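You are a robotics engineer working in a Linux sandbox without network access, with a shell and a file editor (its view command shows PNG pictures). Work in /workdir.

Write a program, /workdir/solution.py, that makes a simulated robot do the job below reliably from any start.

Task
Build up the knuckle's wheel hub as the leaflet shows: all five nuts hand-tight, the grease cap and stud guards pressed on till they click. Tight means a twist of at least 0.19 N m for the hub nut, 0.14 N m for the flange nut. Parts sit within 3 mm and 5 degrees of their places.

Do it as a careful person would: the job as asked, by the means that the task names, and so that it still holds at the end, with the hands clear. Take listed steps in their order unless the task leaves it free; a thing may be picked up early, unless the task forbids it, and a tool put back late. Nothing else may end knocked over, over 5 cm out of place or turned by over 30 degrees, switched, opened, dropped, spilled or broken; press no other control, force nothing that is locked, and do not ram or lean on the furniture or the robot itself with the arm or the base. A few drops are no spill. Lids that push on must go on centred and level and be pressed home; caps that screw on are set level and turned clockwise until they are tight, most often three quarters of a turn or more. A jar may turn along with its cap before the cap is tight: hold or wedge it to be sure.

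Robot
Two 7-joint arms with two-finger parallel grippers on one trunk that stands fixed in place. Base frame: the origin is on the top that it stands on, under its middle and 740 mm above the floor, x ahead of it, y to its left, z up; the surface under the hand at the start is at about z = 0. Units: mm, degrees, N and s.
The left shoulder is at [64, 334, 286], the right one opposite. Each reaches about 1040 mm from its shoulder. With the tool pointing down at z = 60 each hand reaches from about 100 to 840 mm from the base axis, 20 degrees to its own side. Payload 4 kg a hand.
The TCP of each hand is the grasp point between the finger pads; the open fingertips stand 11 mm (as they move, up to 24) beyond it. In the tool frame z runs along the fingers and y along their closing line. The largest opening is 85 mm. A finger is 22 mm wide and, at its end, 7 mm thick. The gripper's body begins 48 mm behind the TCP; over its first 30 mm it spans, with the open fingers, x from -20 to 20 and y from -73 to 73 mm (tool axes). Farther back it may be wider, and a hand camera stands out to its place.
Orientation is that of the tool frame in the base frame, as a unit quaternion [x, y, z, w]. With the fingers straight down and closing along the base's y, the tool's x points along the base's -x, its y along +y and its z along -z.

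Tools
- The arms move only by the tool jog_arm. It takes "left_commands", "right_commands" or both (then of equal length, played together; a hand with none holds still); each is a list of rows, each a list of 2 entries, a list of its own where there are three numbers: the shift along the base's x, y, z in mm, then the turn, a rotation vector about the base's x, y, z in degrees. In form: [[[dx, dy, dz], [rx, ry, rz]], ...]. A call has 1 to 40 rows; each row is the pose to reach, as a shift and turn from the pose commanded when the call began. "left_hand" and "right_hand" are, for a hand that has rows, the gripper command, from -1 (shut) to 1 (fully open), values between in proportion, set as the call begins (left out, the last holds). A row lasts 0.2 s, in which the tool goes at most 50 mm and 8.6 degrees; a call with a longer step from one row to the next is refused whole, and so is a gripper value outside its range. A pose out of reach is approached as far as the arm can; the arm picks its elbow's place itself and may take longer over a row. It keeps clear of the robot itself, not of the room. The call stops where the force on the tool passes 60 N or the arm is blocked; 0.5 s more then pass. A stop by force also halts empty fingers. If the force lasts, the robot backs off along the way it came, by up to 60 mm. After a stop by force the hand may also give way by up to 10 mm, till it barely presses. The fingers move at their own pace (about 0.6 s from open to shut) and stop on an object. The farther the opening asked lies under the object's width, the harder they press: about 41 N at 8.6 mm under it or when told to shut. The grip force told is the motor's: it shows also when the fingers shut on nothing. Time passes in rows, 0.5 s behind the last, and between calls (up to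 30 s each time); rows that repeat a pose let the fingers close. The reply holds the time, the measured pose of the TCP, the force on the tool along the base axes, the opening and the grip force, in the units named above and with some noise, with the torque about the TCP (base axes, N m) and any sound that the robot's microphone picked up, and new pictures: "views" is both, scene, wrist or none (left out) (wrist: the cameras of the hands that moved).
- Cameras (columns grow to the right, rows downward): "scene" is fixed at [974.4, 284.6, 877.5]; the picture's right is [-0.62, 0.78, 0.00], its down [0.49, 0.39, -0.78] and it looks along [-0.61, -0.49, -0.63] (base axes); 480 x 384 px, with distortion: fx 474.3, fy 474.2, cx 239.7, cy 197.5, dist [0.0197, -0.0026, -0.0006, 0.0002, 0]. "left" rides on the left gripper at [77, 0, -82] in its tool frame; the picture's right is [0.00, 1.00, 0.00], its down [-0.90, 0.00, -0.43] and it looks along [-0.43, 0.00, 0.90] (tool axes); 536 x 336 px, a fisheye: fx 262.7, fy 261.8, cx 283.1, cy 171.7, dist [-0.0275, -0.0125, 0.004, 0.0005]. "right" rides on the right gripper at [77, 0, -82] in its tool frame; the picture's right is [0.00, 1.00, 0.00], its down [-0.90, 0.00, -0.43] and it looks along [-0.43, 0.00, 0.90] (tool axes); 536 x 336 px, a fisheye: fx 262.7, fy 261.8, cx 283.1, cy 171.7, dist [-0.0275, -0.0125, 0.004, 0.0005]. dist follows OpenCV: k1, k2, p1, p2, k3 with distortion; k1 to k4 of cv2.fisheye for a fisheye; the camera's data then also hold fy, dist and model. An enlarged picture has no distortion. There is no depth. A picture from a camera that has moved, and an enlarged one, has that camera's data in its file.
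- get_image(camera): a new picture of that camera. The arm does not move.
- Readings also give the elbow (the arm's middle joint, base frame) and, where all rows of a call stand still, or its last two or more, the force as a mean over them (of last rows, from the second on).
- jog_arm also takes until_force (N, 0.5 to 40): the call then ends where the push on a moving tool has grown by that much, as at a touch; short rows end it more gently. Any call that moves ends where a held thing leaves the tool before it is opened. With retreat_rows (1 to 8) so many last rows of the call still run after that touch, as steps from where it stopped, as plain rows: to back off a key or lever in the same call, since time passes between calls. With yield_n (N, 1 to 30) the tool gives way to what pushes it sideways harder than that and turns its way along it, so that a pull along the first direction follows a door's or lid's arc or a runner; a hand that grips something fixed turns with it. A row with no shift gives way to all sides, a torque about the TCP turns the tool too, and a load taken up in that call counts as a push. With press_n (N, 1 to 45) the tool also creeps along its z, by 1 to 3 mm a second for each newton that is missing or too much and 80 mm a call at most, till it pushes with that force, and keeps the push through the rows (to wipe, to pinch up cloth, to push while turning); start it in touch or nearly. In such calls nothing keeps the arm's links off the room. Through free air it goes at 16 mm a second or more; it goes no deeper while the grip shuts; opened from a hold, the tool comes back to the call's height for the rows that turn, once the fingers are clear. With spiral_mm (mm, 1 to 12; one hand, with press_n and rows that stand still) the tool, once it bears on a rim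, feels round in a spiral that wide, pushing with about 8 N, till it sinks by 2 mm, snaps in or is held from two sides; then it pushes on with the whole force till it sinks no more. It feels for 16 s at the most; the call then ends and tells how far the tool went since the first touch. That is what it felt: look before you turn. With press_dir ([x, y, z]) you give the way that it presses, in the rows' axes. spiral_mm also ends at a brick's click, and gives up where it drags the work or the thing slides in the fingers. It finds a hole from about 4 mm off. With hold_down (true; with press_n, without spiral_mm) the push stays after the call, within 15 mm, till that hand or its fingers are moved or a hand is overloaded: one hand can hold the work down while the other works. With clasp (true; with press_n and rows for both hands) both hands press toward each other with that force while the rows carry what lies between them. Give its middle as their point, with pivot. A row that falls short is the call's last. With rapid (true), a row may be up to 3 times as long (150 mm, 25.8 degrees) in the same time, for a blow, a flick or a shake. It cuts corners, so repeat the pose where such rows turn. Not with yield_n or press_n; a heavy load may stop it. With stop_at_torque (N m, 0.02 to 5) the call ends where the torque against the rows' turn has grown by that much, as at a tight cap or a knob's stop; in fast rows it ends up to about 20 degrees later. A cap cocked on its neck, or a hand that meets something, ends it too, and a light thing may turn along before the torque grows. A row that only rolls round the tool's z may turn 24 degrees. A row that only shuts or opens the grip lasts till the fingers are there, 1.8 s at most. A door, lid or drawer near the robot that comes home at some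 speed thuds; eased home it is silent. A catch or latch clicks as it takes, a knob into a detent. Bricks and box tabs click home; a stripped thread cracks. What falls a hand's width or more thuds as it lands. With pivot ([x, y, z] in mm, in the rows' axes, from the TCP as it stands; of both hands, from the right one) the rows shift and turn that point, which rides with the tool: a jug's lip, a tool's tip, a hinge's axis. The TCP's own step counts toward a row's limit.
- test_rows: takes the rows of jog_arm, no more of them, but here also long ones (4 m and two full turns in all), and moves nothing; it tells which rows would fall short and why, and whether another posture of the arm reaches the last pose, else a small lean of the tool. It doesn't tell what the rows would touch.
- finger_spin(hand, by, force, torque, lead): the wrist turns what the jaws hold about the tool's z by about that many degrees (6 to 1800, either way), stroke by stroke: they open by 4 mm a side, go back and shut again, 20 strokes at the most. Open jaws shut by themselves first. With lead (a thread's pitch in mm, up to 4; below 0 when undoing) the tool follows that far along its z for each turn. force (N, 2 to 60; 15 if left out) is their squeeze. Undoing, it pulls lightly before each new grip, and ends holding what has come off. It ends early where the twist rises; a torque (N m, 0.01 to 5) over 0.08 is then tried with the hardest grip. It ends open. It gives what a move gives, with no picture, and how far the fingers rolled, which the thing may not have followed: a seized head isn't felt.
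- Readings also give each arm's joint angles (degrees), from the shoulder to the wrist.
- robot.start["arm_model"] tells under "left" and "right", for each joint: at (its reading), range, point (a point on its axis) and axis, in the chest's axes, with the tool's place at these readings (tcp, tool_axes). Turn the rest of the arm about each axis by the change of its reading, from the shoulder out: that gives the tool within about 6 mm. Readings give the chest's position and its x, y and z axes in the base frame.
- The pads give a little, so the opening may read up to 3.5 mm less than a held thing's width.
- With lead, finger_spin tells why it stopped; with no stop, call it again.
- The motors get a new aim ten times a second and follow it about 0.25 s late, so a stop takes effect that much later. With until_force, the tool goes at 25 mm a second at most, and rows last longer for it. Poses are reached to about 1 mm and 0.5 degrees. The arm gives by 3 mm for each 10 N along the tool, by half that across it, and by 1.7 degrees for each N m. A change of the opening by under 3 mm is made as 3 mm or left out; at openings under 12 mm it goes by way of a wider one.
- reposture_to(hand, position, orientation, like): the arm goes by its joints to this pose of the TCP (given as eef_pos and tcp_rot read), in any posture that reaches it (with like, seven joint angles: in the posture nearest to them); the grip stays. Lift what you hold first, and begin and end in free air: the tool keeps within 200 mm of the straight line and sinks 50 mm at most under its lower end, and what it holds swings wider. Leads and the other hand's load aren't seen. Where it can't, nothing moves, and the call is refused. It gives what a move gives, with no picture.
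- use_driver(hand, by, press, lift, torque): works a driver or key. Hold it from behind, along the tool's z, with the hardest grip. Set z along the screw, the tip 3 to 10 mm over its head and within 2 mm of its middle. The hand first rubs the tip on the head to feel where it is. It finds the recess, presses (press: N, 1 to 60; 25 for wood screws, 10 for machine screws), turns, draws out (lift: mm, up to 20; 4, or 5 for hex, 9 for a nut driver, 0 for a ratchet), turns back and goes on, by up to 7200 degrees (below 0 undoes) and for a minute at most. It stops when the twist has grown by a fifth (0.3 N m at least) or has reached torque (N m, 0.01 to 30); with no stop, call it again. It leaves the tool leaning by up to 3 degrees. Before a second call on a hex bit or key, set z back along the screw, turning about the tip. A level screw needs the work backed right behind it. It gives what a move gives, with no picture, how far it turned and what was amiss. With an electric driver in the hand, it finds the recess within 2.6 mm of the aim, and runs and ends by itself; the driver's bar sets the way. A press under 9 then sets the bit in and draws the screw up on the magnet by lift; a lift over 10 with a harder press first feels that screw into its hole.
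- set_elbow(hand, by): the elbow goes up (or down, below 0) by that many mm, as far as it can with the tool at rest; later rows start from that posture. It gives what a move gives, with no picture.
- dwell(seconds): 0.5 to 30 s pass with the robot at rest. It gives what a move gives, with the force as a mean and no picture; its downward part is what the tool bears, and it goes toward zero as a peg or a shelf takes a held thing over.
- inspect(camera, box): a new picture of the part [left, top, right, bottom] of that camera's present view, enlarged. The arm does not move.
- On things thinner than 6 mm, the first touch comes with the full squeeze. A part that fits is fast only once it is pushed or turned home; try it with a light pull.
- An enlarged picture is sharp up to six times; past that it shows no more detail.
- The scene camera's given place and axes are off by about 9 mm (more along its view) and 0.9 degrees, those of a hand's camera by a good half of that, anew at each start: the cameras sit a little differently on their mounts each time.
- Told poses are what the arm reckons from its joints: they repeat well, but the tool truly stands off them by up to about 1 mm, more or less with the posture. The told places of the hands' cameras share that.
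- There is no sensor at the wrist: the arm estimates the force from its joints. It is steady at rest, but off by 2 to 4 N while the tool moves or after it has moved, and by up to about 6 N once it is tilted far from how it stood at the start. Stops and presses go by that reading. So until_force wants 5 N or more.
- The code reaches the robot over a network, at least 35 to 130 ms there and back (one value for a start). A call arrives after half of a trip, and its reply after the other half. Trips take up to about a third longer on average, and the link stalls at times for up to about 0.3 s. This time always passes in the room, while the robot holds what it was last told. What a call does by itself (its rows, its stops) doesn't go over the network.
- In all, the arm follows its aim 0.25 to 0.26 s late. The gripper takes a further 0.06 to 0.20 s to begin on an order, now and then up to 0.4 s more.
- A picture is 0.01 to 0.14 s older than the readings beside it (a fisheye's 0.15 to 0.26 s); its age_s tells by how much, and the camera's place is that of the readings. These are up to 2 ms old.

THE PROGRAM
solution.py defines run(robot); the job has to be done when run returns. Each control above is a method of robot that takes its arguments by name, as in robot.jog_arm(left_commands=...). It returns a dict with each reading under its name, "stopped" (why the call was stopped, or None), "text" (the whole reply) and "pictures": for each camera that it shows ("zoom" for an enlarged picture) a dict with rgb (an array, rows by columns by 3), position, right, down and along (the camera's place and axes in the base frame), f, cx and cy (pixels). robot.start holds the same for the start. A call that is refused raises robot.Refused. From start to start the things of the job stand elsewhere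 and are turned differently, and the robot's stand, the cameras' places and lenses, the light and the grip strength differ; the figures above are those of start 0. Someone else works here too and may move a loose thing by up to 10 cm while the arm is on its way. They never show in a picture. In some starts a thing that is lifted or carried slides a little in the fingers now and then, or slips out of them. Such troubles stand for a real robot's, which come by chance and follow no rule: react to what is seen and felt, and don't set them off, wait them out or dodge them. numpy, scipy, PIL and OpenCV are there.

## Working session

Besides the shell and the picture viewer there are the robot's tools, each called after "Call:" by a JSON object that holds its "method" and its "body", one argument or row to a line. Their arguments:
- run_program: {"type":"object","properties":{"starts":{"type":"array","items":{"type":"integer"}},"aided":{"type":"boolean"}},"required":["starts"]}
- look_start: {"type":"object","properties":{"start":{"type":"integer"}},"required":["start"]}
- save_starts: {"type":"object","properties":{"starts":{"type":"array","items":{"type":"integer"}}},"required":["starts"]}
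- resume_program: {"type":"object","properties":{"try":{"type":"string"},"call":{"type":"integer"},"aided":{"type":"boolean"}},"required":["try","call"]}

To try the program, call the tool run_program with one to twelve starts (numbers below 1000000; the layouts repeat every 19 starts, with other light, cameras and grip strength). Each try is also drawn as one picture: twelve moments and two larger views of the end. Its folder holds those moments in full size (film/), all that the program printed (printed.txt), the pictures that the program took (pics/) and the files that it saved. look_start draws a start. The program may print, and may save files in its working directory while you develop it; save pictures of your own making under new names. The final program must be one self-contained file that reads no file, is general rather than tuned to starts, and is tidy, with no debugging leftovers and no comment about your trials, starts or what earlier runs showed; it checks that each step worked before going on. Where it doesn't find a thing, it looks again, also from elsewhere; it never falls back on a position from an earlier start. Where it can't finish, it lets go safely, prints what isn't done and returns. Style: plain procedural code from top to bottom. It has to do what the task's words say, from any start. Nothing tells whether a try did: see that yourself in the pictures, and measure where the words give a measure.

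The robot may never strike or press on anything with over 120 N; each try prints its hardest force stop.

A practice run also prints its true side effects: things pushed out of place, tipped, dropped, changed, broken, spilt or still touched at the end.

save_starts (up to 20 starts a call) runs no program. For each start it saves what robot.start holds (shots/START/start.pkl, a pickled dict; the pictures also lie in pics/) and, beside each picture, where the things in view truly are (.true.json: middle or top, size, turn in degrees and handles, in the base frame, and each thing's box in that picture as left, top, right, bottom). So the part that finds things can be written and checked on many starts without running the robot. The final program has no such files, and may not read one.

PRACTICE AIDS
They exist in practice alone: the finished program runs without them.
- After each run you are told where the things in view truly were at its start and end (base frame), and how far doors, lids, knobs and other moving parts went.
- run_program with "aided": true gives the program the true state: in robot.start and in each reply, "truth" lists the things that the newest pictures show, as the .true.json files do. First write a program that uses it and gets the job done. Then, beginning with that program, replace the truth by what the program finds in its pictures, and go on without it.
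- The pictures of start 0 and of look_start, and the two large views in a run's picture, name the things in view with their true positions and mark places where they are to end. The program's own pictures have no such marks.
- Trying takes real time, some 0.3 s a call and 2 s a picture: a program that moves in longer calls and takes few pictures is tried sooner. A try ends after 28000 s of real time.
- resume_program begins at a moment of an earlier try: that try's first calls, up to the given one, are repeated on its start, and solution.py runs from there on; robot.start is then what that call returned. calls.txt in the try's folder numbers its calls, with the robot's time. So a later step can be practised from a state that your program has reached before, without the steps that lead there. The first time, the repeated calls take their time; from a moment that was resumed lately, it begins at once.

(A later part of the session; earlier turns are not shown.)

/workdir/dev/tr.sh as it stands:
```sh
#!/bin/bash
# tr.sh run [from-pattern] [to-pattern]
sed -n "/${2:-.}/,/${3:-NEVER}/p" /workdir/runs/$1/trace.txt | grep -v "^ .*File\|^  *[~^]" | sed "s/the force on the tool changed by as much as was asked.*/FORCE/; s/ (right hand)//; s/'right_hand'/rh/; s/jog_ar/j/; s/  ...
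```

```bash
cd /workdir; cat src/50_steps.py
```

```text
# ---------------------------------------------------------------- the leaflet's steps

# The parts in their order, each with its seat in the knuckle's frame; the guards' seats turn with the hub.
STEPS = ([('bush', upright(*at, 205)) for at in EARS]
         + [('sensor', frame([-41.4, 86.8, 237], turn(Z, 105) @ turn(Y, 30.5)) @ upright(0, 0, -19)),
            ('shield', upright(0, 0, 229, 90)), ('bearing', upright(0, 0, 207, 90))]
         + [('flange nut', upright(*at, 237.3)) for at in STUDS]
         + [('seal', upright(0, 0, 251)), ('hub', upright(0, 0, 212)), ('washer', upright(0, 0, 276)),
            ('hub nut', upright(0, 0, 279)), ('cap', upright(0, 0, 276))]
         + [('guard', upright(*at, 265.5)) for at in WHEEL_STUDS])
SUNK = {'bush': 20, 'sensor': 14, 'bearing': 25, 'hub': 48}
THREAD = 9.0
TORQUE = {'flange nut': 0.25, 'hub nut': 0.3}
CLICKING = ('cap', 'guard')


# ---------------------------------------------------------------- searching

# Places of the hand (x, y, z, turn, lean) from which its camera sees the whole bench.
SURVEY = [(480, -300, 400, 5, 5), (330, -560, 400, -40, 0), (400, -640, 400, -45, 0), (260, -770, 400, -65, 0),
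          (190, -640, 400, -70, 0), (190, -270, 400, 100, 0), (180, -90, 400, 60, 0), (170, 130, 400, 75, 0),
          (410, 110, 390, 52, 0), (430, -60, 400, 35, 0), (300, -90, 360, 80, 15)]


def survey_poses():
    return [frame([x, y, z], facing_down(yaw, lean)) for x, y, z, yaw, lean in SURVEY]


def side_poses(thing=None):
    """Poses that look at the bench from other sides, under the knuckle, and closely at a thing."""
    scene = surroundings()
    poses = [camera_pose(np.r_[at, 0], 470, facing_down(heading(at - world['knuckle'][:2, 3]), 15))
             for at in circle(100, 8, world['knuckle'][:2, 3])]
    poses += [frame([x, y, z], facing_down(yaw - 70, 10)) for x, y, z, yaw, _ in SURVEY]
    if thing:
        ray = Z if level_under(thing) == BORE_LEVEL else world['mount'][:3, 2]
        poses += [camera_pose(thing['pose'][:3, 3], 220, facing_down(yaw), ray) for yaw in range(-120, 180, 60)]
    return [pose for pose in poses if way_cost([pose] + arc(pose, perch(pose)), 85, scene) < 0.1]


def scan(pose):
    visit(pose)
    take_stock(look(box=[173, 0, 393, 210]))


def loose(kind):
    return [thing for thing in things if thing['kind'] == kind]


def missing(kind):
    """How many parts of this kind are neither fitted nor known to lie somewhere."""
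    return sum(step[0] == kind for step in STEPS) - sum(part['kind'] == kind for part in things + fitted)


def seconded(kind, pose, first, other):
    """A part seen in the first view, moved along that line of sight to where the other view shows it; and how well it agrees."""
    shape = SHAPES[kind]
    ray = placed(pose, shape['middle']) - first['pose'][:3, 3]
    pose = sweep(other, shape, pose, np.outer(np.arange(-0.12, 0.12, 0.002), ray), other['blocked'], keep=1)[0][0]
    scores = []
    for view in (other, first, other):
        pose, agreement = fit(view, shape, pose, [1, 1, 1, 2, 2, 2], view['blocked'], 2.0)
        scores.append(agreement * min(1, share_in_sight(view, shape, pose, view['blocked']) / 0.7))
    return dict(kind=kind, pose=pose, score=min(scores[1:]), sharpness=0.0)


def search_knuckle(kind):
    """Seeks a part that has fallen on the knuckle. It has to show from two sides, and lie outside all that is fitted."""
    shape, ground, views = SHAPES[kind], placed(world['knuckle'], 235 * Z), []
    for yaw in (20, -100, 140):
        visit(camera_pose(ground, 315, facing_down(yaw), (-0.22, 0, 0.975)))
        view = look(ground + disc(125, 25))
        other_colour = cv2.dilate(colours(view)[shape['colour']].astype(np.uint8), np.ones((13, 13))) == 0
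        twins = [shape_mask(view, shape, part['pose']) for part in fitted if part['kind'] == kind]
        view['blocked'] = np.any([view['fingers'], other_colour, *twins], 0)
        views.append(view)
    for view in views:
        poses = [pose for up in (0, 30)[:1 + (kind not in LARGE)] for pose in rummage(view, shape, ground + up * Z, 100, view['blocked'])]
        found = [seconded(kind, pose, view, other) for pose in poses for other in views if other is not view]
        found = [thing for thing in found if thing['score'] > 0.42 and sum(overlap(thing, part) for part in fitted) < 0.2]
        if found:
            thing = max(found, key=lambda thing: thing['score'])
            lowest = placed(thing['pose'], shape['hull'])[:, 2].min()
            return things.append(dict(thing, outlet=max(30, 300 - lowest) * Z))


def search_bench(kind, poses):
    """Looks from these poses, outward from where the last trouble was, till no part of this kind is missing."""
    for pose in sorted(poses, key=lambda pose: gap(pose, world['trouble'])[0]):
        if missing(kind) > 0:
            scan(pose)


def search(kind):
    search_bench(kind, survey_poses())
    if missing(kind) > 0 and world['visited']:
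        search_knuckle(kind)
    if missing(kind) > 0:
        search_bench(kind, side_poses())


def surround(kind, pose, margin):
    """Points round a part, for framing a picture."""
    hull = SHAPES[kind]['hull']
    hull = placed(pose, hull[np.hypot(hull[:, 0], hull[:, 1]) < 70])
    return np.vstack([hull + margin * side for side in (X, Y, -X, -Y)])


def bore_is_open(view, pose):
    """Whether the dark gap between the hub and the spindle shows where the washer would cover it."""
    shade = np.where(shape_mask(view, SPINDLE, upright(*pose[:2, 3]), 0), np.nan, view['tone'].mean(2))
    inner, outer = (lookup(shade, project(view, placed(pose, np.c_[circle(radius, 90), np.full(90, 1.5)])), np.nan)
                    for radius in (10.3, 14))
    return np.nanmedian(outer) - np.nanmedian(inner) > 0.6


def on_seat(kind, seat):
    """Looks at a seat. Gives the pose of the part that stands on or over it, or None."""
    shape = dict(SHAPES[kind], sunk=SUNK.get(kind, -1))
    eye = camera_pose(placed(seat, shape['middle']), 200, facing_down(0, 10))
    visit(shifted(eye, max(0.0, 345 - eye[2, 3]) * Z))
    view = look(surround(kind, seat, 25))
    shifts = np.vstack([grid([0, 0], 1.5, 0.75) + height * Z for height in np.arange(-3, 28, 0.75)]) @ seat[:3, :3].T
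    twists = range(-30, 30, 6) if kind in NUTS else range(-45, 45, 3) if kind == 'hub' else (0,)
    spins = grid([0, 0], 12, 4) if kind in ('shield', 'seal', 'cap', 'sensor') else np.outer(twists, seat[:3, 2])
    guesses = [seat] + sweep(view, shape, seat, shifts, view['fingers'], spins, 60)[0][::10]
    fits = [fit(view, shape, guess, [1, 1, 2, 2, 2, 4], view['fingers'], 1.5) for guess in guesses]
    pose, agreement = max(fits, key=lambda result: result[1])
    world['agreement'] = agreement
    least = 0.42 if kind in LARGE + ('flange nut', 'washer') else 0.5
    return None if agreement < least or kind == 'washer' and bore_is_open(view, pose) else pose


# ---------------------------------------------------------------- taking a part and setting it down

def holds(kind=None, held=None):
    """Whether the fingers are shut on something, and as wide apart as such a part needs."""
    if reading('gripper_force') <= 3:
        act('dwell', seconds=1)
    narrow = 1.5 if kind in (None, 'bush', 'sensor', 'shield') else min(30, 0.7 * span(kind, held) - 1)
    return reading('gripper_force') > 3 and narrow < reading('opening') < (span(kind, held) + 4 if kind else 85)


def release():
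    set_jaws(span(*world['held']) + 8)
    world['held'] = None


def opening_for(thing, way):
    return span(thing['kind'], np.linalg.inv(way[0]) @ thing['pose']) + 10


def about_pads(kind, rotation):
    """A rotation about the middle of the finger pads, in the tool's frame."""
    pads = (tip_reach(GRIPS[kind][2]) - 11) * Z
    return frame(pads, rotation) @ frame(-pads)


def squared_up(kind, held):
    """How a part sits once the shutting fingers have turned it square to them and pushed it to their middle."""
    axis = held[:3, 2]
    held = about_pads(kind, tipping(axis, axis * (Y if abs(axis[1]) > 0.7 else X + Z))) @ held
    return shifted(held, -placed(held, SHAPES[kind]['middle'])[1] * Y * (kind != 'shield'))


def grip(thing, way):
    """Goes gently down the last of a way, shuts the fingers on the thing and lifts it a little.
    Gives its pose in the tool's frame."""
    kind, grasp = thing['kind'], way[0]
    forget(thing)
    if follow(way[:index_at(way, 18)][::-1] + [grasp], until_force=14):
        raise RuntimeError(f'the fingers touched something at the {kind}')
    if kind == 'washer' and level_under(thing) != REST_LEVEL:
        follow([tool()] * 4, press_n=8, press_dir=[0, 0, -1])  # it is only caught with the fingertips on its ground
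    set_jaws(0)
    held = squared_up(kind, np.linalg.inv(tool()) @ thing['pose'])
    held[1, 3] = squared_up(kind, np.linalg.inv(grasp) @ thing['pose'])[1, 3]
    if not holds(kind, held):
        set_jaws(opening_for(thing, way))
        raise RuntimeError(f'the {kind} is not in the fingers')
    world['held'] = kind, held
    arrive(way[1:4], within=5)
    return held


def pick(thing, seat, way):
    """Takes a thing, after a close look at it on the way down. Gives its pose in the tool's frame."""
    kind, first = thing['kind'], way[0]
    world['tried'].append(first)
    enter(way, index_at(way, 75), opening_for(thing, way), within=5)
    if 'outlet' not in thing:
        thing['sharpness'] = 0.0
        take_stock(look(surround(kind, thing['pose'], 45)))
    if not any(thing is other for other in loose(kind)):
        raise RuntimeError(f'the {kind} is no longer where it was')
    way = plan_pick(thing, seat, lambda grasp: max(gap(grasp, first)) < 22)
    if way is None:
        raise RuntimeError(f'the {kind} does not lie as it seemed')
    world['way'], near = way, index_at(way, 18)
    arrive(way[near:max(near + 1, len(way) - len(ahead(way, tool())))][::-1], within=1.0)
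    return in_hand(kind, grip(thing, way))


def fit_held(view, kind, guess):
    """The held part's pose near a guess, and how well it agrees with the view."""
    shape, axes = SHAPES[kind], view['tool'][:3, :3]
    shifts = grid([0, 0], 9, 0.75)[:, [0, 2, 1]] @ axes.T
    twists = range(-30, 30, 10) if kind in NUTS else (0,)
    spins = [tilt * axes[:, 1] + twist * guess[:3, 2] for tilt in range(-15, 16, 3) for twist in twists]
    starts = [guess] + sweep(view, shape, guess, shifts, view['fingers'], spins)[0][::5]
    fits = [fit(view, shape, start, [2, 0.3, 1.5, 0.5, 3, 3], view['fingers'], 1.5, axes) for start in starts]
    return max(fits, key=lambda result: result[1] - 0.01 * gap(result[0], guess)[0])


def in_hand(kind, held):
    """Where the part truly sits in the hand. Its distance from the camera is believed only if clearly changed."""
    shape, hand = SHAPES[kind], tool()
    if not holds(kind, held):
        raise RuntimeError(f'the {kind} has slipped out')
    view = look(surround(kind, hand @ held, 14))
    pose, agreement = fit_held(view, kind, hand @ held)
    swung = [about_pads(kind, turn(Y, swing)) @ held for swing in (20, -20, 40, -40, 60, -60) if agreement < 0.4]
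    for guess in swung + [end_for_end(shape, held)] * (kind == 'guard'):
        other = fit_held(view, kind, hand @ guess)
        if other[1] > max(0.4, agreement + 0.05):
            pose, agreement = other
    ray = placed(pose, shape['middle']) - view['pose'][:3, 3]
    ray /= np.linalg.norm(ray)
    doubt = np.clip((placed(pose, shape['middle']) - placed(hand @ held, shape['middle'])) @ ray, -1.2, 1.2)
    world['agreement'] = agreement
    if agreement < 0.27:
        raise RuntimeError(f'the {kind} does not sit in the fingers as it should')
    world['held'] = kind, np.linalg.inv(hand) @ shifted(pose, -doubt * ray)
    return world['held'][1]


def carry(kind, held, way, goal):
    """Takes the held part to a pose on another way."""
    route = plan_carry(kind, held, ahead(world['way'], tool()), goal)
    world['way'] = route + ahead(way, goal)
    arrive(route, within=5)
    world['way'] = way


def set_down(kind, held):
    """Lays the held part on a free spot of the bench."""
    way = plan_set_down(kind, held)
    if way is None:
        raise LookupError(f'there is no room to set the {kind} down')
    carry(kind, held, way, way[3])
    follow(line(way[3], shifted(way[0], -2 * Z), 4), until_force=8)
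    things.append(dict(kind=kind, pose=tool() @ held, score=1.3, sharpness=0.0))
    release()


def untried(grasp):
    return sum(max(gap(grasp, other)) < 10 for other in world['tried']) < 2


def plan_for(hand, thing, limit, ignored=()):
    world['hand'] = hand
    way = plan_pick(thing, None, untried, limit, ignored)
    world['hand'] = 'right'
    return way


# Each of the next four helps with a thing that the right hand cannot grasp well, and gives whether it did anything.

def study(thing):
    """Takes two better looks at a thing that has only been seen from afar."""
    if thing.get('studied') or thing['sharpness'] > 1 / 260:
        return False
    thing.update(studied=True, sharpness=0.0)
    for pose in sorted(side_poses(thing), key=lambda pose: gap(pose, thing['pose'])[0])[:2]:
        scan(pose)
    return True


def pass_across(thing, limit):
    """Has the left arm move a thing to a free spot."""
    way = plan_for('left', thing, limit)
    if way:
        world['tried'].append(way[0])
        change_hand('left')
        enter(way, index_at(way, 18), opening_for(thing, way), within=1.0)
        set_down(thing['kind'], grip(thing, way))
    return way is not None


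def fish_out(thing):
    """Moves a bush that lies in the holder's bore to a free spot."""
    sunk = thing['kind'] == 'bush' and level_under(thing) == BORE_LEVEL
    way = next((way for way in ways_to_pinch(thing) if untried(way[0])), None) if sunk else None
    if way is None:
        return False
    world['tried'].append(way[0])
    thing['studied'] = False
    enter(way, 8, PINCH, within=0.8)
    down = (way[0] - way[1])[:3, 3] / 2
    follow(way[7::-1] + [shifted(way[0], 2 * down)], until_force=6)
    if (way[0] - tool())[:3, 3] @ down > 1.5:
        follow([tool()] * 2, press_n=8, spiral_mm=2.5, press_dir=down.tolist())
    set_jaws(0)
    if not holds():
        raise RuntimeError('the bush is not in the fingers')
    forget(thing)
    world['held'] = 'bush', np.linalg.inv(way[0]) @ thing['pose']
    arrive(way[2:10], within=5)
    set_down(*world['held'])
    return True


def clear_round(thing, limit):
    """Moves aside a part that keeps the hands from a thing."""
    others = [other for other in things if other is not thing and other['kind'] in GRIPS]
    blocked_way = plan_for('right', thing, limit, others) or plan_for('left', thing, limit, others)
    for other in others if blocked_way else ():
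        points = low_to_high(placed(other['pose'], SHAPES[other['kind']]['skin']))
        room = min(hand_room(pose, opening_for(thing, blocked_way), points) for pose in blocked_way)
        way = plan_pick(other, None, untried, limit) if room < 2 else None
        if way:
            set_down(other['kind'], pick(other, None, way))
            return True
    return False


def fetch(kind, seat):
    """Picks up a part of this kind, and gives its pose in the tool's frame; or makes one easier to grasp."""
    search(kind)
    if not loose(kind):
        raise LookupError(f'no {kind} is to be seen')
    choice = sorted(loose(kind), key=lambda thing: ('outlet' not in thing, -thing['pose'][2, 2].round(1)))
    for limit in (EASY, AWKWARD):
        for thing in choice:
            way = plan_pick(thing, seat, untried, AWKWARD if 'outlet' in thing else limit)
            if way:
                return pick(thing, seat, way)
        if any(study(thing) or fish_out(thing) or pass_across(thing, limit) or clear_round(thing, limit) for thing in choice):
            return None
    for thing in choice:
        forget(thing)
    raise LookupError(f'there is no way to grasp the {kind}')


# ---------------------------------------------------------------- fitting a part

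def standing(seat, pose):
    """How far a part stands above its seat and beside it, and by how much it is tilted."""
    offset = placed(np.linalg.inv(seat), pose[:3, 3])
    return offset[2], np.hypot(*offset[:2]), angle_between(seat[:3, 2], pose[:3, 2])


def insert(kind, seat, held):
    """Lowers the held part from over its seat, feeling for the hole where it catches, and always with a nut.
    The shield would jam on the studs under that push, so it is lifted instead and tried a little aside."""
    axis = seat[:3, 2]
    aims = [(0, 0), *circle(1.5, 3), *circle(1.5, 3, first=60), *circle(3, 6)] if kind == 'shield' else [(0, 0)] * 3
    for aim in aims:
        held = in_hand(kind, held)
        hover = seat @ upright(*aim, hover_height(seat)) @ np.linalg.inv(held)
        if gap(tool(), hover)[1] > 25:
            raise RuntimeError(f'the {kind} has turned in the fingers')
        arrive(line(tool(), hover, 15) + [hover], within=1.0)
        for feel in (True, False)[kind == 'shield':]:
            goal = max(shortfall(kind, held), THREAD * (kind in NUTS))
            follow(line(tool(), shifted(tool(), (goal - 3 - standing(seat, tool() @ held)[0]) * axis), 4), until_force=10)
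            held = in_hand(kind, held)
            low = standing(seat, tool() @ held)[0] < goal + (2 if kind in NUTS + ('seal', 'sensor') else 5)
            if world['clicked'] and kind in CLICKING or low and not (feel and kind in NUTS):
                return
            if feel:
                follow([tool()] * 2, press_n=12, spiral_mm=4, press_dir=(-axis).tolist())
        arrive(line(tool(), shifted(tool(), (hover_height(seat) - standing(seat, tool() @ held)[0]) * axis), 15), within=5)
    raise RuntimeError(f'the {kind} does not go onto its seat')


def place(kind, seat, held):
    """Puts the held part on its seat, or on the bench if it needs another grasp for that."""
    way, seat, _ = way_in(kind, seat, held, surroundings(), arm_terms(tool())[5])
    if way is None:
        return set_down(kind, held)
    world['visited'] = True
    carry(kind, held, way, seat @ upright(0, 0, hover_height(seat)) @ np.linalg.inv(held))
    world['clicked'] = False
    insert(kind, seat, held)
    if kind in CLICKING:
        follow([tool()] * 10, press_n=28, press_dir=(-seat[:3, 2]).tolist())
    release()


def tighten(kind, pose):
    """Takes a nut on its thread straight from above, and runs it down till it is hand-tight."""
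    width = GRIPS[kind][2] + 9
    way = way_in(kind, pose, np.linalg.inv(frame([0, 0, 5.5 + tip_reach(width)], FLIP)), surroundings())[0]
    if way is None:
        raise RuntimeError(f'the hand cannot get at the {kind}')
    enter(way, 1, width, within=1.0)
    if follow(line(way[1], way[0], 4), until_force=12):
        raise RuntimeError(f'the fingers touched something at the {kind}')
    for _ in range(5):
        if act('finger_spin', hand='right', by=1080, lead=1.5, torque=TORQUE[kind])['stopped']:
            break
    world['tight'] = 'torque asked for' in readings['text']


def advance(kind, seat):
    """Takes a step of the leaflet one stage further, by what is seen on the seat. Gives the part's pose once it is home."""
    pose = on_seat(kind, seat) if world['visited'] else None
    if pose is not None:
        height, beside, tilt = standing(seat, pose)
        fast = world['tight'] if kind in NUTS else world['clicked'] or kind not in CLICKING
        in_line = beside < 6 and tilt < max(4, 280 / SHAPES[kind]['size'].max())
        if in_line:
            pose = frame(placed(seat, height * Z), tipping(pose[:3, 2], seat[:3, 2]) @ pose[:3, :3])
        if in_line and fast and height < (5 if kind in LARGE else 3.8):
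            return pose
        if in_line and kind in NUTS and height < THREAD + 3.5:
            return tighten(kind, pose)
        things[:] = [thing for thing in things if 'outlet' not in thing]
        things.append(dict(kind=kind, pose=pose, outlet=max(30, hover_height(seat) - height) * seat[:3, 2],
                           score=1.3, sharpness=0.0))
    held = fetch(kind, seat)
    return None if held is None else place(kind, seat, held)


def recover():
    """Gets the hand empty, and the right one to a perch."""
    if world['held'] and holds():
        set_down(*world['held'])
    world['held'] = None
    change_hand('right')
    leave()


def install(kind, seat):
    """Does one step of the leaflet, going on from whatever goes wrong."""
    world.update(visited=False, clicked=False, tight=False, tried=[], held=None, fallen=None, spare=SPARE)
    dead_ends = 0
    for _ in range(26):
        try:
            recover()
            pose = advance(kind, seat)
        except (RuntimeError, LookupError, world['robot'].Refused) as trouble:
            print(f'Going on after trouble with the {kind}: {trouble}')
            world.update(trouble=tool(), fallen=kind)
            if isinstance(trouble, LookupError):
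                dead_ends += 1
                world['spare'] = 0.0
            if dead_ends > 3:
                break
            continue
        if pose is not None:
            twist = heading((seat[:3, :3].T @ pose[:3, :3])[:, 0]) if kind in ('hub',) + NUTS else 0.0
            fitted.append(dict(kind=kind, pose=seat @ upright(0, 0, 0, twist)))
            return
    raise RuntimeError(f'the {kind} could not be fitted')


def seat_of(kind, seat):
    """A step's seat in the base frame. The hub is looked at once more before the cap hides its middle."""
    hub = next((part for part in fitted if part['kind'] == 'hub'), None)
    if kind == 'cap':
        pose = on_seat('hub', hub['pose'])
        if pose is not None:
            hub['pose'] = upright(*hub['pose'][:3, 3], heading(pose[:3, 0]))
    if kind == 'guard':
        return upright(*hub['pose'][:2, 3], 0, heading(hub['pose'][:3, 0])) @ seat
    return world['knuckle'] @ seat


def prepare(robot):
    axes = Rot.from_matrix(np.array([[0, 1, 0], [-0.9033, 0, -0.429], [-0.429, 0, 0.9033]]).T).as_matrix()
    world.update(mount=frame([77, 0, -82], axes), lens=robot.start['pictures']['right'])
    world['hand'] = 'left'
    reposture(parking())
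    world['hand'] = 'right'
    reposture(frame([310, -255, 470], facing_down(0)))
    world['trouble'] = tool()
    learn_wood(find_knuckle())
    for pose in survey_poses():
        scan(pose)
```

```bash
cd /workdir; cat src/40_planning.py src/60_run.py src/00_head.py
```

```text
# ---------------------------------------------------------------- planning grasps and ways

def low_to_high(points):
    return points[np.argsort(points[:, 2])]


def surroundings(*ignored):
    """Points on everything that the arm must keep clear of, from low to high."""
    bodies = [(shape, world['knuckle']) for shape in (KNUCKLE, SPINDLE, PLATE)]
    bodies += [(TRUNK, np.eye(4)), (IDLE_ARM, frame(shoulder() * [1, -1, 1]))]
    bodies += [(SHAPES[thing['kind']], thing['pose']) for thing in things + fitted
               if not any(thing is other for other in ignored)]
    points = low_to_high(np.vstack([placed(pose, shape['skin']) for shape, pose in bodies]))
    tall = points[(points[:, 2] > 150) & (np.hypot(*(points - shoulder())[:, :2].T) > 80)]
    return dict(points=points, tree=cKDTree(points), tall=cKDTree(tall))


def box_corners(pose, boxes):
    return placed(pose, [(x, y, z) for box in boxes for x in box[:, 0] for y in box[:, 1] for z in box[:, 2]])


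def hand_room(pose, width, points):
    """The least distance of the hand from the points, less an allowance for all but the fingers; 20 at most."""
    boxes = gripper_boxes(width)
    lows = pose[2, 3] + (boxes * pose[2, :3]).min(1).sum(1)
    body = boxes[:, 1, 2] < -10
    local = (points[np.searchsorted(points[:, 2], lows.min() - 24):] - pose[:3, 3]) @ pose[:3, :3]
    local = local[(np.abs(local[:, 1]) < 100) & (np.abs(local[:, 0] - 22) < 105) & (local[:, 2] > -WRIST_TO_TCP)]
    wrist = np.hypot(*local[local[:, 2] < -95, :2].T).min(initial=99) - 44
    room = min(20.0, min(lows[body].min(), wrist) - world['spare'])
    for (low, high), spare in zip(boxes, world['spare'] * body):
        near = local[(local[:, 2] > low[2] - 24) & (local[:, 2] < high[2] + 24)]
        outside = np.maximum(np.maximum(low - near, near - high), 0)
        room = min(room, np.sqrt(np.einsum('ij,ij->i', outside, outside).min(initial=999)) - spare)
    return room


def arm_room(pose, scene, load):
    """The lesser of the room to the joint limits (degrees) and of the arm's links to tall things and the load (mm)."""
    margin = joints_for(pose)[1]
    if margin <= 0:
        return margin
    elbow = elbow_of(pose)
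    links = np.vstack([np.linspace(shoulder(), elbow, 14)[3:], np.linspace(elbow, wrist_of(pose), 12)])
    room = min(margin - 3, scene['tall'].query(links, distance_upper_bound=100)[0].min() - 52 - world['spare'])
    return room if load is None else min(room, cdist(links, placed(pose, load[::4])).min(initial=200) - 85)


def crowding(room):
    """The cost of passing with so little room."""
    return np.inf if room < 1 else max(0.0, 6 / room - 0.5)


def way_cost(poses, width, scene, load=None, bound=np.inf):
    """The cost of the tightest place on a way. A load is a cloud of points in the tool's frame."""
    cost = 0.0
    for pose in poses[::4] + poses[2::4] + poses[1::2]:
        room = min(arm_room(pose, scene, load), hand_room(pose, width, scene['points']))
        if load is not None:
            room = min(room, scene['tree'].query(placed(pose, load), distance_upper_bound=30)[0].min(initial=30) - 2)
        cost = max(cost, crowding(room))
        if cost >= bound:
            return np.inf
    return cost


def load_of(kind, held):
    skin = SHAPES[kind]['skin']
    return placed(held, skin[::1 + len(skin) // 500])


def way_out(grasp, kind, held, scene, bound, outlet=None):
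    """The best way up from a grasp to its perch, and its cost. Its first three steps lift the part, which comes off
    the knuckle by its outlet; then it may draw back or aside. The open fingers pass the resting part on this way."""
    width, load = span(kind, held) + 10, load_of(kind, held)
    own = low_to_high(placed(grasp @ held, SHAPES[kind]['skin']))
    if hand_room(grasp, width, own) <= 0.3:
        if not world['held']:
            return None, bound
        own = own[:0]  # a part that sits askew in the fingers has to be let go all the same
    back = [-far * grasp[:3, 2] for far in (70, 130)]
    sides = [np.r_[side, up] for far, up in ((50, 25), (110, 25), (30, 150)) for side in circle(far, 8)]
    starts = [(30 * Z if outlet is None else outlet, [np.zeros(3), *back, *sides])]
    if outlet is None and level_at((grasp @ held)[:2, 3]) != BORE_LEVEL:
        starts += [(up * Z, back) for up in (12, 3)]
    free = load[scene['tree'].query(placed(grasp, load))[0] > 8] if outlet is None else None
    least = max(way_cost([grasp], opening, scene, bound=bound) for opening in (width, width - 10))
    best = None
    for up, escapes in starts if least < bound else ():
        lift = [shifted(grasp, up * k / 3) for k in (1, 2, 3)]
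        lifting = max(least, way_cost(lift, width, scene, free, bound))
        for escape in escapes if all(hand_room(pose, width, own) > 0.3 for pose in lift) else ():
            extra = np.linalg.norm(escape) / 300 + max(0, 25 - np.linalg.norm(up)) / 30
            extra += np.clip(grasp[0, 3] + escape[0] + 30 - BENCH[1, 0], 0, max(0, escape[0])) / 40
            if lifting + extra >= bound:
                continue
            aside = line(lift[-1], shifted(lift[-1], escape), 15)
            rest = aside[-1:] + arc(aside[-1], perch(aside[-1]), 22)
            cost = max(lifting, way_cost(aside[:-1], width, scene, free, bound - extra))
            cost = max(cost, way_cost(rest, width, scene, load, (bound - extra) * np.isfinite(cost))) + extra
            if cost < bound and all(hand_room(pose, width, own) > 0.3 for pose in aside + rest[:4]):
                best, bound = [grasp] + lift + aside[:-1] + rest, cost
    return best, bound


def variants_of(thing, pads, from_above):
    """Other places of the finger pads on a part, each with its extra cost: off centre, higher, canted, at an end."""
    tips, waist, width, _ = GRIPS[thing['kind']]
    axis, length = thing['pose'][:3, 2], SHAPES[thing['kind']]['size'][2]
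    if thing['kind'] in LARGE:
        return [(1.5, shifted(pads, -down * axis)) for down in (8, 16) if thing['kind'] == 'hub' and not from_above]
    variants = [(1.5, shifted(pads, side * pads[:3, 1] + abs(side * pads[2, 1]) * Z)) for side in (3, -3)]
    if thing['kind'] == 'washer':
        return variants + [(up, shifted(pads, up * axis)) for up in (1.5, 3)]
    if abs(axis[2]) > 0.35:
        variants += [(1.5, shifted(pads, side * np.cross(pads[:3, 1], axis))) for side in (5, -5)]
    if from_above:
        rises = [(0.7 * (waist - tips), 0)] + [(abs(cant) / 4, cant) for cant in (12, -12, 24, -24) if width < 25]
        variants += [(max(1, abs(cant) / 8) + (12 / (length - tips - up)) ** 2, shifted(pads, up * axis) @ frame(axes=turn(X, cant)))
                     for up, cant in rises]
    height, half = (pads[:3, 3] - thing['pose'][:3, 3]) @ axis, 11 * np.abs(axis @ pads[:3, [0, 2]]).sum()
    ends = [(7, length - 7 + half)] if from_above else [(hold, hold - half) for hold in (16, 6, 3)]
    return variants + [(2.5 + 30 / hold, shifted(pads, (end - height) * axis)) for hold, end in ends if length > 20]


def endwise_grasps(thing):
    """Tool poses that hold a lying part by its two ends, for when it has rolled against something."""
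    shape, axis = SHAPES[thing['kind']], thing['pose'][:3, 2]
    for yaw, askew, lean, side, depth in product((90, -90), (0, 12, -12), range(-64, 65, 8), range(-9, 10, 3), (7, 4, 1)):
        pads = frame(placed(thing['pose'], shape['middle']), facing_down(heading(axis) + yaw + askew, lean))
        yield (3 + abs(askew) / 8 + abs(lean) / 25 + abs(side) / 7 + 4 / depth,
               pads @ frame([side, 0, depth - tip_reach(shape['size'][2])]))


def grasps_of(thing):
    """Tool poses that hold a thing without touching what it rests on, each with a cost for being awkward."""
    kind = thing['kind']
    tips, waist, width, places = GRIPS[kind]
    floor = 1.0 + 10.0 * (level_under(thing) == 10)
    fingers, back = gripper_boxes(width)[:4], frame((11 - tip_reach(width)) * Z)
    grasps = []
    for (x, y, yaw), lean in product(places, range(-180, 180, 5)):
        axes = facing_down(yaw, lean)
        slant = angle_between(thing['pose'][:3, :3] @ axes[:, 2], -Z)
        incline = abs(thing['pose'][2, :3] @ axes[:, 1])
        if slant > 68 or incline > 0.3:
            continue
        cost = slant / 60 + max(0, slant - 50) / 10 + abs(lean) / 25 + 0.3 * (lean != 0) + 3 * incline
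        cost += abs(wrapped(yaw - 30, 60)) / 30 * (kind in NUTS)
        cost += 8 * (abs(lean) > 140)  # held from its foot, a part can only be set down on its head again
        if kind == 'shield':
            cost += abs(wrapped(heading([x, y]) - 130)) / 60
        if kind == 'washer' and lean:  # only the fingers' low corners catch it
            x, y = max(0, 11 - 60 / abs(lean)) * np.sign(axes[2, 0]) * axes[:2, 0] - 11 * axes[:2, 2]
            cost += 5
        from_above = thing['pose'][2, 2] > 0.35 and abs(lean) < 70
        height = tips + 11 * (abs(axes[2, 2]) + abs(axes[2, 0])) if from_above else waist
        pads = thing['pose'] @ frame([x, y, height], axes)
        for extra, option in [(0.0, pads)] + variants_of(thing, pads, from_above):
            rise = max(0.0, floor - (option @ back)[2, 3] - (fingers * option[2, :3]).min(1).sum(1).min())
            if rise < 14:
                grasps.append((cost + extra, shifted(option, rise * Z) @ back))
    if abs(thing['pose'][2, 2]) < 0.35 and kind not in LARGE:
        fingers = gripper_boxes(SHAPES[kind]['size'][2])[:4]
        grasps += [(cost, grasp) for cost, grasp in endwise_grasps(thing) if box_corners(grasp, fingers)[:, 2].min() > floor]
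    return grasps


def ways_to_pinch(thing):
    """Ways up from a bush that lies in the holder's bore, where only the fingers' corners reach its head, end to end.
    Their first eight steps lift it out."""
    axis, scene = thing['pose'][:3, 2], surroundings(thing)
    up = turn(np.cross(axis, Z), 90) @ axis
    for lean, sign in product((30, -30, 45, -45, 20, -20), (1, -1)):
        along = turn(axis, lean) @ -up
        axes = np.c_[np.cross(sign * axis, along), sign * axis, along]
        corner = [-9 * np.sign(axes[2, 0]), 0, tip_reach(PINCH)]
        pinch = frame(placed(thing['pose'], 25 * Z) + 6 * up - axes @ corner, axes)
        clear = shifted(pinch, 16 * up + 30 * Z)
        way = [shifted(pinch, 2 * k * up) for k in range(9)] + [clear] + arc(clear, perch(clear), 22)
        if way_cost(way[8:], PINCH, scene) < 2:
            yield way


def shortfall(kind, held):
    """How far above its seat a part must stay for the fingers to keep off what lies round the seat."""
    tips, _, width, _ = GRIPS[kind]
    return max(0.0, LEDGES.get(kind, tips - 1) - box_corners(np.linalg.inv(held), gripper_boxes(width)[:2])[:, 2].min())


def hover_height(seat):
    """How far above its seat a part is clear of the spindle, the stud or the hole that takes it."""
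    on_spindle = np.linalg.norm(seat[:2, 3] - world['knuckle'][:2, 3]) < 10
    return 300 - seat[2, 3] if on_spindle else 30.0


def way_in(kind, seat, held, scene, roll=0.0):
    """The best way up from a seat with the part held like this and the wrist near that roll, the seat as turned
    for it, and the cost."""
    width = GRIPS[kind][2] + 8
    serves = held[2, 2] < -0.6 and shortfall(kind, held) < 15
    options = []
    for spin in range(0, 360, SHAPES[kind]['period'] if kind in LARGE else 15) if serves else ():
        turned = seat @ upright(0, 0, 0, spin)
        low = turned @ upright(0, 0, shortfall(kind, held)) @ np.linalg.inv(held)
        options.append((abs(arm_terms(low)[5] - roll) / 400 + angle_between(low[:3, 2], -Z) / 200, turned, low))
    best, bound = (None, None), 6.0
    for extra, turned, low in sorted(options, key=lambda option: option[0]):
        if extra >= bound:
            break
        rise = line(low, turned @ upright(0, 0, hover_height(seat)) @ np.linalg.inv(held), 15)
        cost = way_cost([low] + rise, width, scene, bound=4 * (bound - extra)) / 4
        rest = arc(rise[-1], perch(rise[-1]), 30)
        cost = extra + max(cost, way_cost(rest, width, scene, load_of(kind, held), (bound - extra) * np.isfinite(cost)))
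        if cost < bound:
            best, bound = ([low] + rise + rest, turned), cost
    return *best, bound


def plan_pick(thing, seat, allowed, limit=AWKWARD, ignored=()):
    """The best way up from a grasp of a thing that costs less than the limit, or None.
    Grasps that also serve for its seat (if any) come first."""
    kind, scene = thing['kind'], surroundings(thing, *ignored)
    options = [(cost + abs(arm_terms(grasp)[5]) / 1000, grasp) for cost, grasp in grasps_of(thing)]
    best, bound, seat_costs = None, np.inf, {}
    for cost, grasp in sorted(options, key=lambda option: option[0]):
        if cost >= limit or cost + min(seat_costs.values(), default=0) >= bound - 0.05:
            break
        held = np.linalg.inv(grasp) @ thing['pose']
        if joints_for(grasp)[1] < 4 or not allowed(grasp):
            continue
        way, tightness = way_out(grasp, kind, held, scene, min(bound, limit) - cost, thing.get('outlet'))
        if way is None:
            continue
        key = tuple(np.round(held[:3, :3] if kind in LARGE else held[:3, 2], 1).ravel())
        if key not in seat_costs:
            seat_costs[key] = 0.0 if seat is None else way_in(kind, seat, held, scene)[2]
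        if cost + tightness + seat_costs[key] < bound:
            best, bound = way, cost + tightness + seat_costs[key]
    return best


def plan_set_down(kind, held):
    """The way up from a free spot of the bench where the held part can rest as upright as may be, or None."""
    shape, scene, roll = SHAPES[kind], surroundings(), arm_terms(tool())[5]
    spots = np.array([(x, y) for x in range(160, 440, 25) for y in range(-760, 260, 25)], float)
    spots = spots[np.abs(np.linalg.norm(spots - SHOULDER['right'][:2], axis=1) - 465) < 185]
    room = np.minimum(cKDTree(scene['points'][:, :2]).query(spots)[0], BENCH[1, 0] - spots[:, 0])
    merit = np.minimum(room, 70 + shape['size'].max() / 2) - 0.04 * np.linalg.norm(spots - tool()[:2, 3], axis=1)
    fingers = box_corners(np.linalg.inv(held), gripper_boxes(span(kind, held) + 10)[:4])
    tilts = sorted({*shape['rests'], *(-tilt for tilt in shape['rests'])}, key=abs)
    for tilt, bound, steep in [*product(tilts, (0.3, 1.5), [0.55]), *product(tilts, (1.5, 6), [0.35])]:
        axes = turn(Y, tilt) @ turn(Z, -heading(held[2, :3] + 0.05 * held[0, :3]))
        drop = max(0.0, (shape['hull'] @ axes[2]).min() - (fingers @ axes[2]).min())
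        for spot in spots[np.argsort(-merit)[:60:4]] if (axes @ held[2, :3])[2] < -steep and drop < 20 else ():
            rests = [laid(shape, turn(Z, yaw) @ axes, spot, drop) for yaw in range(0, 360, 30)]
            for rest in sorted(rests, key=lambda rest: abs(arm_terms(rest @ np.linalg.inv(held))[5] - roll)):
                next_grasp = frame([*spot, 40], facing_down(heading(-rest[:3, 2]), -45 * (0 < abs(tilt) < 180)))
                way = way_cost([next_grasp], 50, scene) < bound / 3 and way_out(rest @ np.linalg.inv(held), kind, held, scene, bound)[0]
                if way:
                    return way
    return None


def plan_carry(kind, held, way, goal):
    """A short and low way for the held part: from a pose of the way that it comes up by, over an apex to the goal."""
    scene, load, width = surroundings(), load_of(kind, held), span(kind, held) + 2
    options = []
    for k, above, part, turned in product({*range(0, len(way), 3), len(way) - 1}, (10, 30, 60, 110, 200, 330),
                                          (1.0, 0.8, 0.6, 0.4, 0.2, 0.0), (1.0, 0.5, 0.0)):
        over = shifted(goal, above * Z)
        apex = np.r_[way[k][:2, 3] + part * (over[:2, 3] - way[k][:2, 3]), max(over[2, 3], way[k][2, 3])]
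        corners = np.array([way[0][:3, 3], way[k][:3, 3], apex, over[:3, 3], goal[:3, 3]])
        heights = (corners[1:, 2] + corners[:-1, 2]) / 2 + 2 * np.maximum(corners[1:, 0] - 430, 0)
        if apex[2] < 480:
            options.append((np.linalg.norm(np.diff(corners, axis=0), axis=1) @ heights - turned, k, apex, over, turned))
    for _, k, apex, over, turned in sorted(options, key=lambda option: option[0]):
        apex = frame(apex, pose_from((1 - turned) * arm_terms(way[k]) + turned * arm_terms(over))[:3, :3])
        if way_cost([apex, over, way[k]], width, scene, load, 0.3) < 0.3:
            route = arc(way[k], apex, 25, straight=True) + arc(apex, over, 25, straight=True)
            if way_cost(route, width, scene, load, 0.3) < 0.3:
                return way[:k + 1] + route + line(over, goal, 25)
    return way + arc(way[-1], perch(goal)) + arc(perch(goal), goal)


def let_go():
    """Leaves the hands empty and clear."""
    try:
        recover()
    except (RuntimeError, LookupError, world['robot'].Refused) as trouble:
        print(f'The hand could not be put away: {trouble}')
        if world['held']:
            release()


def run(robot):
    world['robot'] = robot
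    readings.update(robot.start)
    try:
        prepare(robot)
        for kind, seat in STEPS:
            install(kind, seat_of(kind, seat))
        print('The hub is built up.')
    except (RuntimeError, robot.Refused) as trouble:
        print(f'Giving up, as {trouble}. Not fitted:', ', '.join(kind for kind, _ in STEPS[len(fitted):]))
    let_go()
import re
from itertools import product

import cv2
import numpy as np
from scipy.ndimage import binary_erosion
from scipy.optimize import least_squares
from scipy.spatial import cKDTree
from scipy.spatial.distance import cdist
from scipy.spatial.transform import Rotation as Rot

X, Y, Z = np.eye(3)
FLIP = np.diag([1.0, -1.0, -1.0])

SHOULDER = {'left': np.array([60.0, 330.0, 285.7]), 'right': np.array([60.0, -330.0, 285.7])}
INWARD = {'left': -1, 'right': 1}
UPPER_ARM, FOREARM, WRIST_TO_TCP = 420.8, 314.4, 309.5
PERCH_HEIGHT = 454.0  # of the wrist over the shoulder
JOINT_LIMITS = np.array([175, 126, 175, 145, 175, 117, 175])

SPARE = 4.0  # kept free round the hand's body and the arm, unless nothing else helps
EASY, AWKWARD = 4.5, 30.0  # limits for the cost of a grasp

world = {'hand': 'right', 'spare': SPARE, 'held': None, 'fallen': None, 'way': []}
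readings = {}
things = []
fitted = []
```

```bash
cd /workdir; dev/tr.sh 033_start141 "step 1 " | head -120; tail -20 runs/033_start141/printed.txt
```

```text
=== step 1 call 115 wall 498 sensor
116 j 3 t244 [451.6 -184.4 431.2] F [-0.3 -1.5 -0.9] op 28.7 0 q3 13 
 PICK sensor [180.9 -276.8 10.] yaw 0.0 axis [0. 0.] tilt 0 slant 50 askew 50
117 repost 0 t253 [200.5 -13.4 430.9] F [-0.8 -0.2 -0.3] op 28.7 0 q3 -6 
118 j 11 {rh: -0.39} t256 [178. -122.7 247.9] F [0.1 2.4 0.6] op 25.5 0 q3 -6 
119 j 10 {rh: -0.39} t258 [178.2 -209.8 114.8] F [-0.6 2.3 0.] op 25.5 0 q3 -4 
120 look
121 j 6 t263 [178. -267.4 68.] F [-0.8 1.8 -0.1] op 25.5 0 q3 -2 
122 j 3 {'until_force': 14} t265 [178.5 -266.8 48.7] F [0.8 1.5 -1.] op 25.5 0 q3 -1 
123 j 1 {rh: -1.0} t266 [178.5 -266.8 49.] F [0.8 2.4 0.3] op 15.7 24 q3 -1 
124 j 3 t267 [178.5 -267.5 78.5] F [0.2 1.4 -1.8] op 15.7 25 q3 -2 
125 look
 INHAND sensor shift [-0.4 0.4 -1.4] turn [-0.1 0.4 1.7] rel [-133.4 -26. 40.7] yaw -1.1 axis [-1.2 -1.2] q 0.76
126 j 10 t271 [175. -179. 163.2] F [-1.1 2.4 -1.2] op 15.7 24 q3 -7 
 DROP sensor low 9 40 [175. -179. 163.2]
127 j 2 {rh: -0.29} t272 [175.4 -178.6 163.] F [-0.7 0.5 -0.8] op 30.4 0 q3 -7 heard: thud
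Going on after trouble with the sensor: the held thing left the tool
128 j 7 t275 [204.7 -150.8 231.5] F [-0.8 2. -1.2] op 30.4 0 q3 -1 
129 j 7 t277 [254.8 -148.5 280.1] F [0.7 -0.4 -0.3] op 30.4 0 q3 9 
130 j 6 t279 [268.6 -148.2 293.] F [-0.9 -0.6 -0.5] op 30.4 0 q3 15 
131 j 6 t280 [268.8 -146.5 294.] F [1.1 -0.8 0.1] op 30.4 0 q3 18 
132 j 12 t283 [296.5 -250.8 430.6] F [-0.2 -0.9 -0.6] op 30.4 0 q3 18 
133 repost 0 t288 [318.8 -163.4 431.] F [-0.4 -0.3 -0.3] op 30.4 0 q3 9 
134 j 4 t289 [264.5 -164.6 344.7] F [-0.6 -1.2 -0.8] op 30.4 0 q3 8 
135 look
 TRUTH speed sensor [190.0, -186.0, 18.0] -148.0 90 [7.0, 29.0]
 ONSEAT sensor None q 0.15
136 j 3 t291 [318.8 -163.3 430.2] F [-0.4 -0.1 -1.3] op 30.4 0 q3 8 
137 j 6 t293 [326.1 -90.3 430.3] F [-1. -0.2 -0.4] op 30.4 0 q3 2 
138 j 6 t295 [313.7 -11.2 430.] F [0.1 0. -1.] op 30.4 0 q3 -6 
139 j 4 t296 [299.5 -90.7 359.8] F [-0.5 1.1 -1.] op 30.4 0 q3 -2 
140 look
 TRUTH speed sensor [190.0, -186.0, 18.0] -148.0 90 [7.0, 29.0]
 NEW sensor [198.8 -204.2 17.3] tilt 88 s 1.65
141 j 3 t302 [314.5 -10.6 429.4] F [-0.8 -0.2 -0.6] op 30.4 0 q3 -4 
142 j 5 t304 [334.3 -42.4 430.] F [-0.6 -0.5 -1.3] op 30.4 0 q3 2 
143 j 6 t306 [352.7 -80.9 429.8] F [-1. -0.4 -1.] op 30.4 0 q3 7 
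144 j 4 t307 [299.6 -89.9 360.2] F [-0.4 -0.8 -1.5] op 30.4 0 q3 6 
145 look
 TRUTH speed sensor [190.0, -186.0, 18.0] -148.0 90 [7.0, 29.0]
146 j 3 t311 [353.7 -80. 430.3] F [0. 1.3 -0.9] op 30.4 0 q3 6 
147 j 5 t313 [283.8 -219.9 430.2] F [1.3 -0.8 0.8] op 30.4 0 q3 13 
148 j 4 t315 [190. -270.1 400.1] F [0.4 0.4 -0.2] op 30.4 0 q3 10 
149 look
 TRUTH speed sensor [190.0, -186.0, 18.0] -148.0 90 [7.0, 29.0]
150 j 3 t319 [283.7 -219.8 430.4] F [-1. -0.3 0.6] op 30.4 0 q3 12 
151 j 5 t320 [318.7 -163.4 430.5] F [1.7 -0.6 0.] op 30.4 0 q3 7 
152 j 4 t322 [264.8 -164.2 345.3] F [0. -1.2 -1.] op 30.4 0 q3 6 
153 look
 TRUTH speed sensor [190.0, -186.0, 18.0] -148.0 90 [7.0, 29.0]
 ONSEAT sensor None q 0.15
154 j 3 t329 [318.8 -164.4 430.1] F [-0.3 -0.2 -0.3] op 30.4 0 q3 6 
155 repost 0 t333 [340.5 -385. 429.6] F [-0.7 -0.4 -0.3] op 30.4 0 q3 2 
156 repost 0 t336 [212.3 -547. 430.2] F [0.4 0.7 -0.3] op 30.4 0 q3 3 
157 repost L0 t339 [426. 294.5 430.3] F [-0.1 1.1 -0.1] op 85.0 0 q3 -2 
158 repost L0 t343 [251.1 -99.8 429.5] F [0.2 0.3 -0.5] op 85.0 0 q3 0 
159 j L23 {'left_hand': 0.13} t348 [181.1 -192.3 56.4] F [0. 0.7 -0.1] op 48.3 0 q3 -4 
 ENDWISE sensor
160 j L3 {'until_force': 14} t349 [180.5 -192.9 36.] F [-0.6 1. 0.4] op 48.3 0 q3 -4 
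161 j L1 {'left_hand': -1.0} t351 [180.5 -192.9 36.2] F [-0.7 0.8 0.4] op 38.1 25 q3 -4 
162 j L3 t352 [181.3 -192.6 66.5] F [0.3 0.5 -0.8] op 38.1 25 q3 -5 
Going on after trouble with the sensor: there is no room to set the sensor down
Going on after trouble with the sensor: there is no room to set the sensor down
Going on after trouble with the sensor: there is no room to set the sensor down
Going on after trouble with the sensor: there is no room to set the sensor down
SKIPPED sensor the sensor could not be fitted
 LOST? speed sensor [191.0, -187.0, 48.0] -153.0 92
=== step 2 call 163 wall 705 shield
164 j L21 t362 [251.1 -99.2 429.8] F [0.1 0.9 -1.1] op 38.1 25 q3 0 
165 repost L0 t365 [425.8 295.2 430.1] F [-0.6 0.1 0.3] op 38.1 25 q3 2 
166 repost L0 t368 [211.8 547.1 429.9] F [-0.4 0.4 0.3] op 38.1 25 q3 2 
 PICK shield [169.5 -503.2 0.7] yaw 145.7 axis [0. -0.1] tilt 0 slant 10 askew 10
167 j 4 t371 [223. -568.2 430.1] F [-0.3 1. -1.3] op 30.4 0 q3 6 
168 j 5 t373 [235.1 -595.3 430.6] F [-0.3 1.5 0.2] op 30.4 0 q3 8 
169 j 16 {rh: -0.69} t377 [189.9 -600.1 120.8] F [-0.8 -0.7 -0.5] op 12.2 0 q3 5 
170 look
171 j 5 t380 [181.6 -602. 50.8] F [0.1 -0.2 -1.8] op 12.2 0 q3 8 
172 j 3 {'until_force': 14} t382 [181.3 -602.2 30.5] F [-0.3 0.1 -0.8] op 12.2 0 q3 8 
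173 j 1 {rh: -1.0} t383 [181.3 -602.2 30.5] F [-0.3 0. -1.1] op 3.1 22 q3 8 
174 j 3 t384 [181.1 -602.8 62.] F [0.2 0.9 -3.3] op 3.1 21 q3 7 
175 look
 INHAND shield shift [1.1 0.6 4.1] turn [-1.3 -0.2 0.8] rel [-144.6 -255.9 29.4] yaw 145.3 axis [-0.2 1.3] q 0.70
176 j 11 t389 [207.5 -531.8 236.9] F [0.4 -1.1 -4.3] op 3.5 21 q3 3 
177 j 9 t391 [234.4 -361. 339.8] F [-0.5 -0.7 -2.5] op 3.5 22 q3 -13 
 DROP shield top 19 23 [234.4 -361. 339.8]
178 j 2 {rh: -0.6} t392 [234.1 -361.3 340.4] F [0.4 -0.3 -0.6] op 16.8 0 q3 -13 heard: thud
Going on after trouble with the shield: the held thing left the tool
179 j 9 t395 [307.9 -366.3 429.9] F [0.3 -0.5 -1.5] op 16.8 0 q3 -21 
180 repost 0 t398 [344.7 -266.1 430.3] F [0.7 0.1 0.4] op 16.8 0 q3 -3 
181 j 4 t399 [290.3 -267. 344.6] F [0. -0.1 -0.7] op 16.8 0 q3 -3 
182 look
 TRUTH splash shield [94.0, -541.0, 8.0] 172.0 180 [0.0, 16.0]
 ONSEAT shield None q 0.32
183 j 3 t401 [344. -265.7 430.9] F [0.1 0.6 -1.5] op 16.8 0 q3 -3 
184 j 5 t403 [326.3 -250.4 430.4] F [-0.4 0.5 -0.6] op 16.8 0 q3 -4 
185 j 5 t404 [307.1 -235.9 430.] F [-0.1 -0.8 -1.] op 16.8 0 q3 -4 
186 j 5 t406 [286.3 -225.3 430.1] F [0.3 1. -1.] op 16.8 0 q3 -3 
187 j 4 t408 [190.7 -270.6 399.9] F [-0.2 -1. -0.5] op 16.8 0 q3 0 
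188 look
 TRUTH splash shield [94.0, -541.0, 8.0] 172.0 180 [0.0, 16.0]
189 j 3 t420 [286.3 -225.1 431.] F [1.1 0.5 -1.] op 16.8 0 q3 0 
190 repost 0 t425 [329.6 -559.9 429.9] F [-0.5 1.1 -0.6] op 16.8 0 q3 2 
191 j 2 t426 [330.2 -559.7 400.8] F [0.1 -0.9 -1.4] op 16.8 0 q3 2 
192 look
 TRUTH splash shield [94.0, -541.0, 8.0] 172.0 180 [0.0, 16.0]
193 j 1 t442 [329. -560.7 430.1] F [-0.3 -0.5 -1.3] op 16.8 0 q3 3 
194 repost 0 t444 [505.8 -297.3 430.4] F [1.3 0.1 0.4] op 16.8 0 q3 0 
195 j 3 t446 [481.4 -300.5 399.9] F [0.2 0.4 -0.8] op 16.8 0 q3 -1 
196 look
 TRUTH splash shield [94.0, -541.0, 8.0] 172.0 180 [0.0, 16.0]
197 j 2 t449 [507.1 -297.2 429.3] F [0. -0.5 -1.4] op 16.8 0 q3 0 
198 repost 0 t452 [314.3 -10.7 430.] F [0.7 0.3 -2.7] op 16.8 0 q3 -2 
199 j 4 t453 [299.7 -91.4 359.9] F [0.2 1.3 -0.2] op 16.8 0 q3 -2 
200 look
 TRUTH splash shield [94.0, -541.0, 8.0] 172.0 180 [0.0, 16.0]
201 j 3 t457 [313.8 -9.2 429.9] F [-0.1 0. -1.2] op 16.8 0 q3 -3 
202 j 5 t459 [180.3 -91.3 431.] F [0.3 0. -1.4] op 16.8 0 q3 -8 
203 j 2 t460 [179.6 -89.8 399.4] F [0.9 -0.9 0.] op 16.8 0 q3 -8 
204 look
 TRUTH splash shield [94.0, -541.0, 8.0] 172.0 180 [0.0, 16.0]
SKIPPED sensor the sensor could not be fitted
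SKIPPED shield no shield is to be seen
world['spare']==0: raise Skip(str(e))
                                                    ^^^^^^^^^^^^^^^^^^
<run_path>.Skip: no shield is to be seen

failed in step shield 869.5
```

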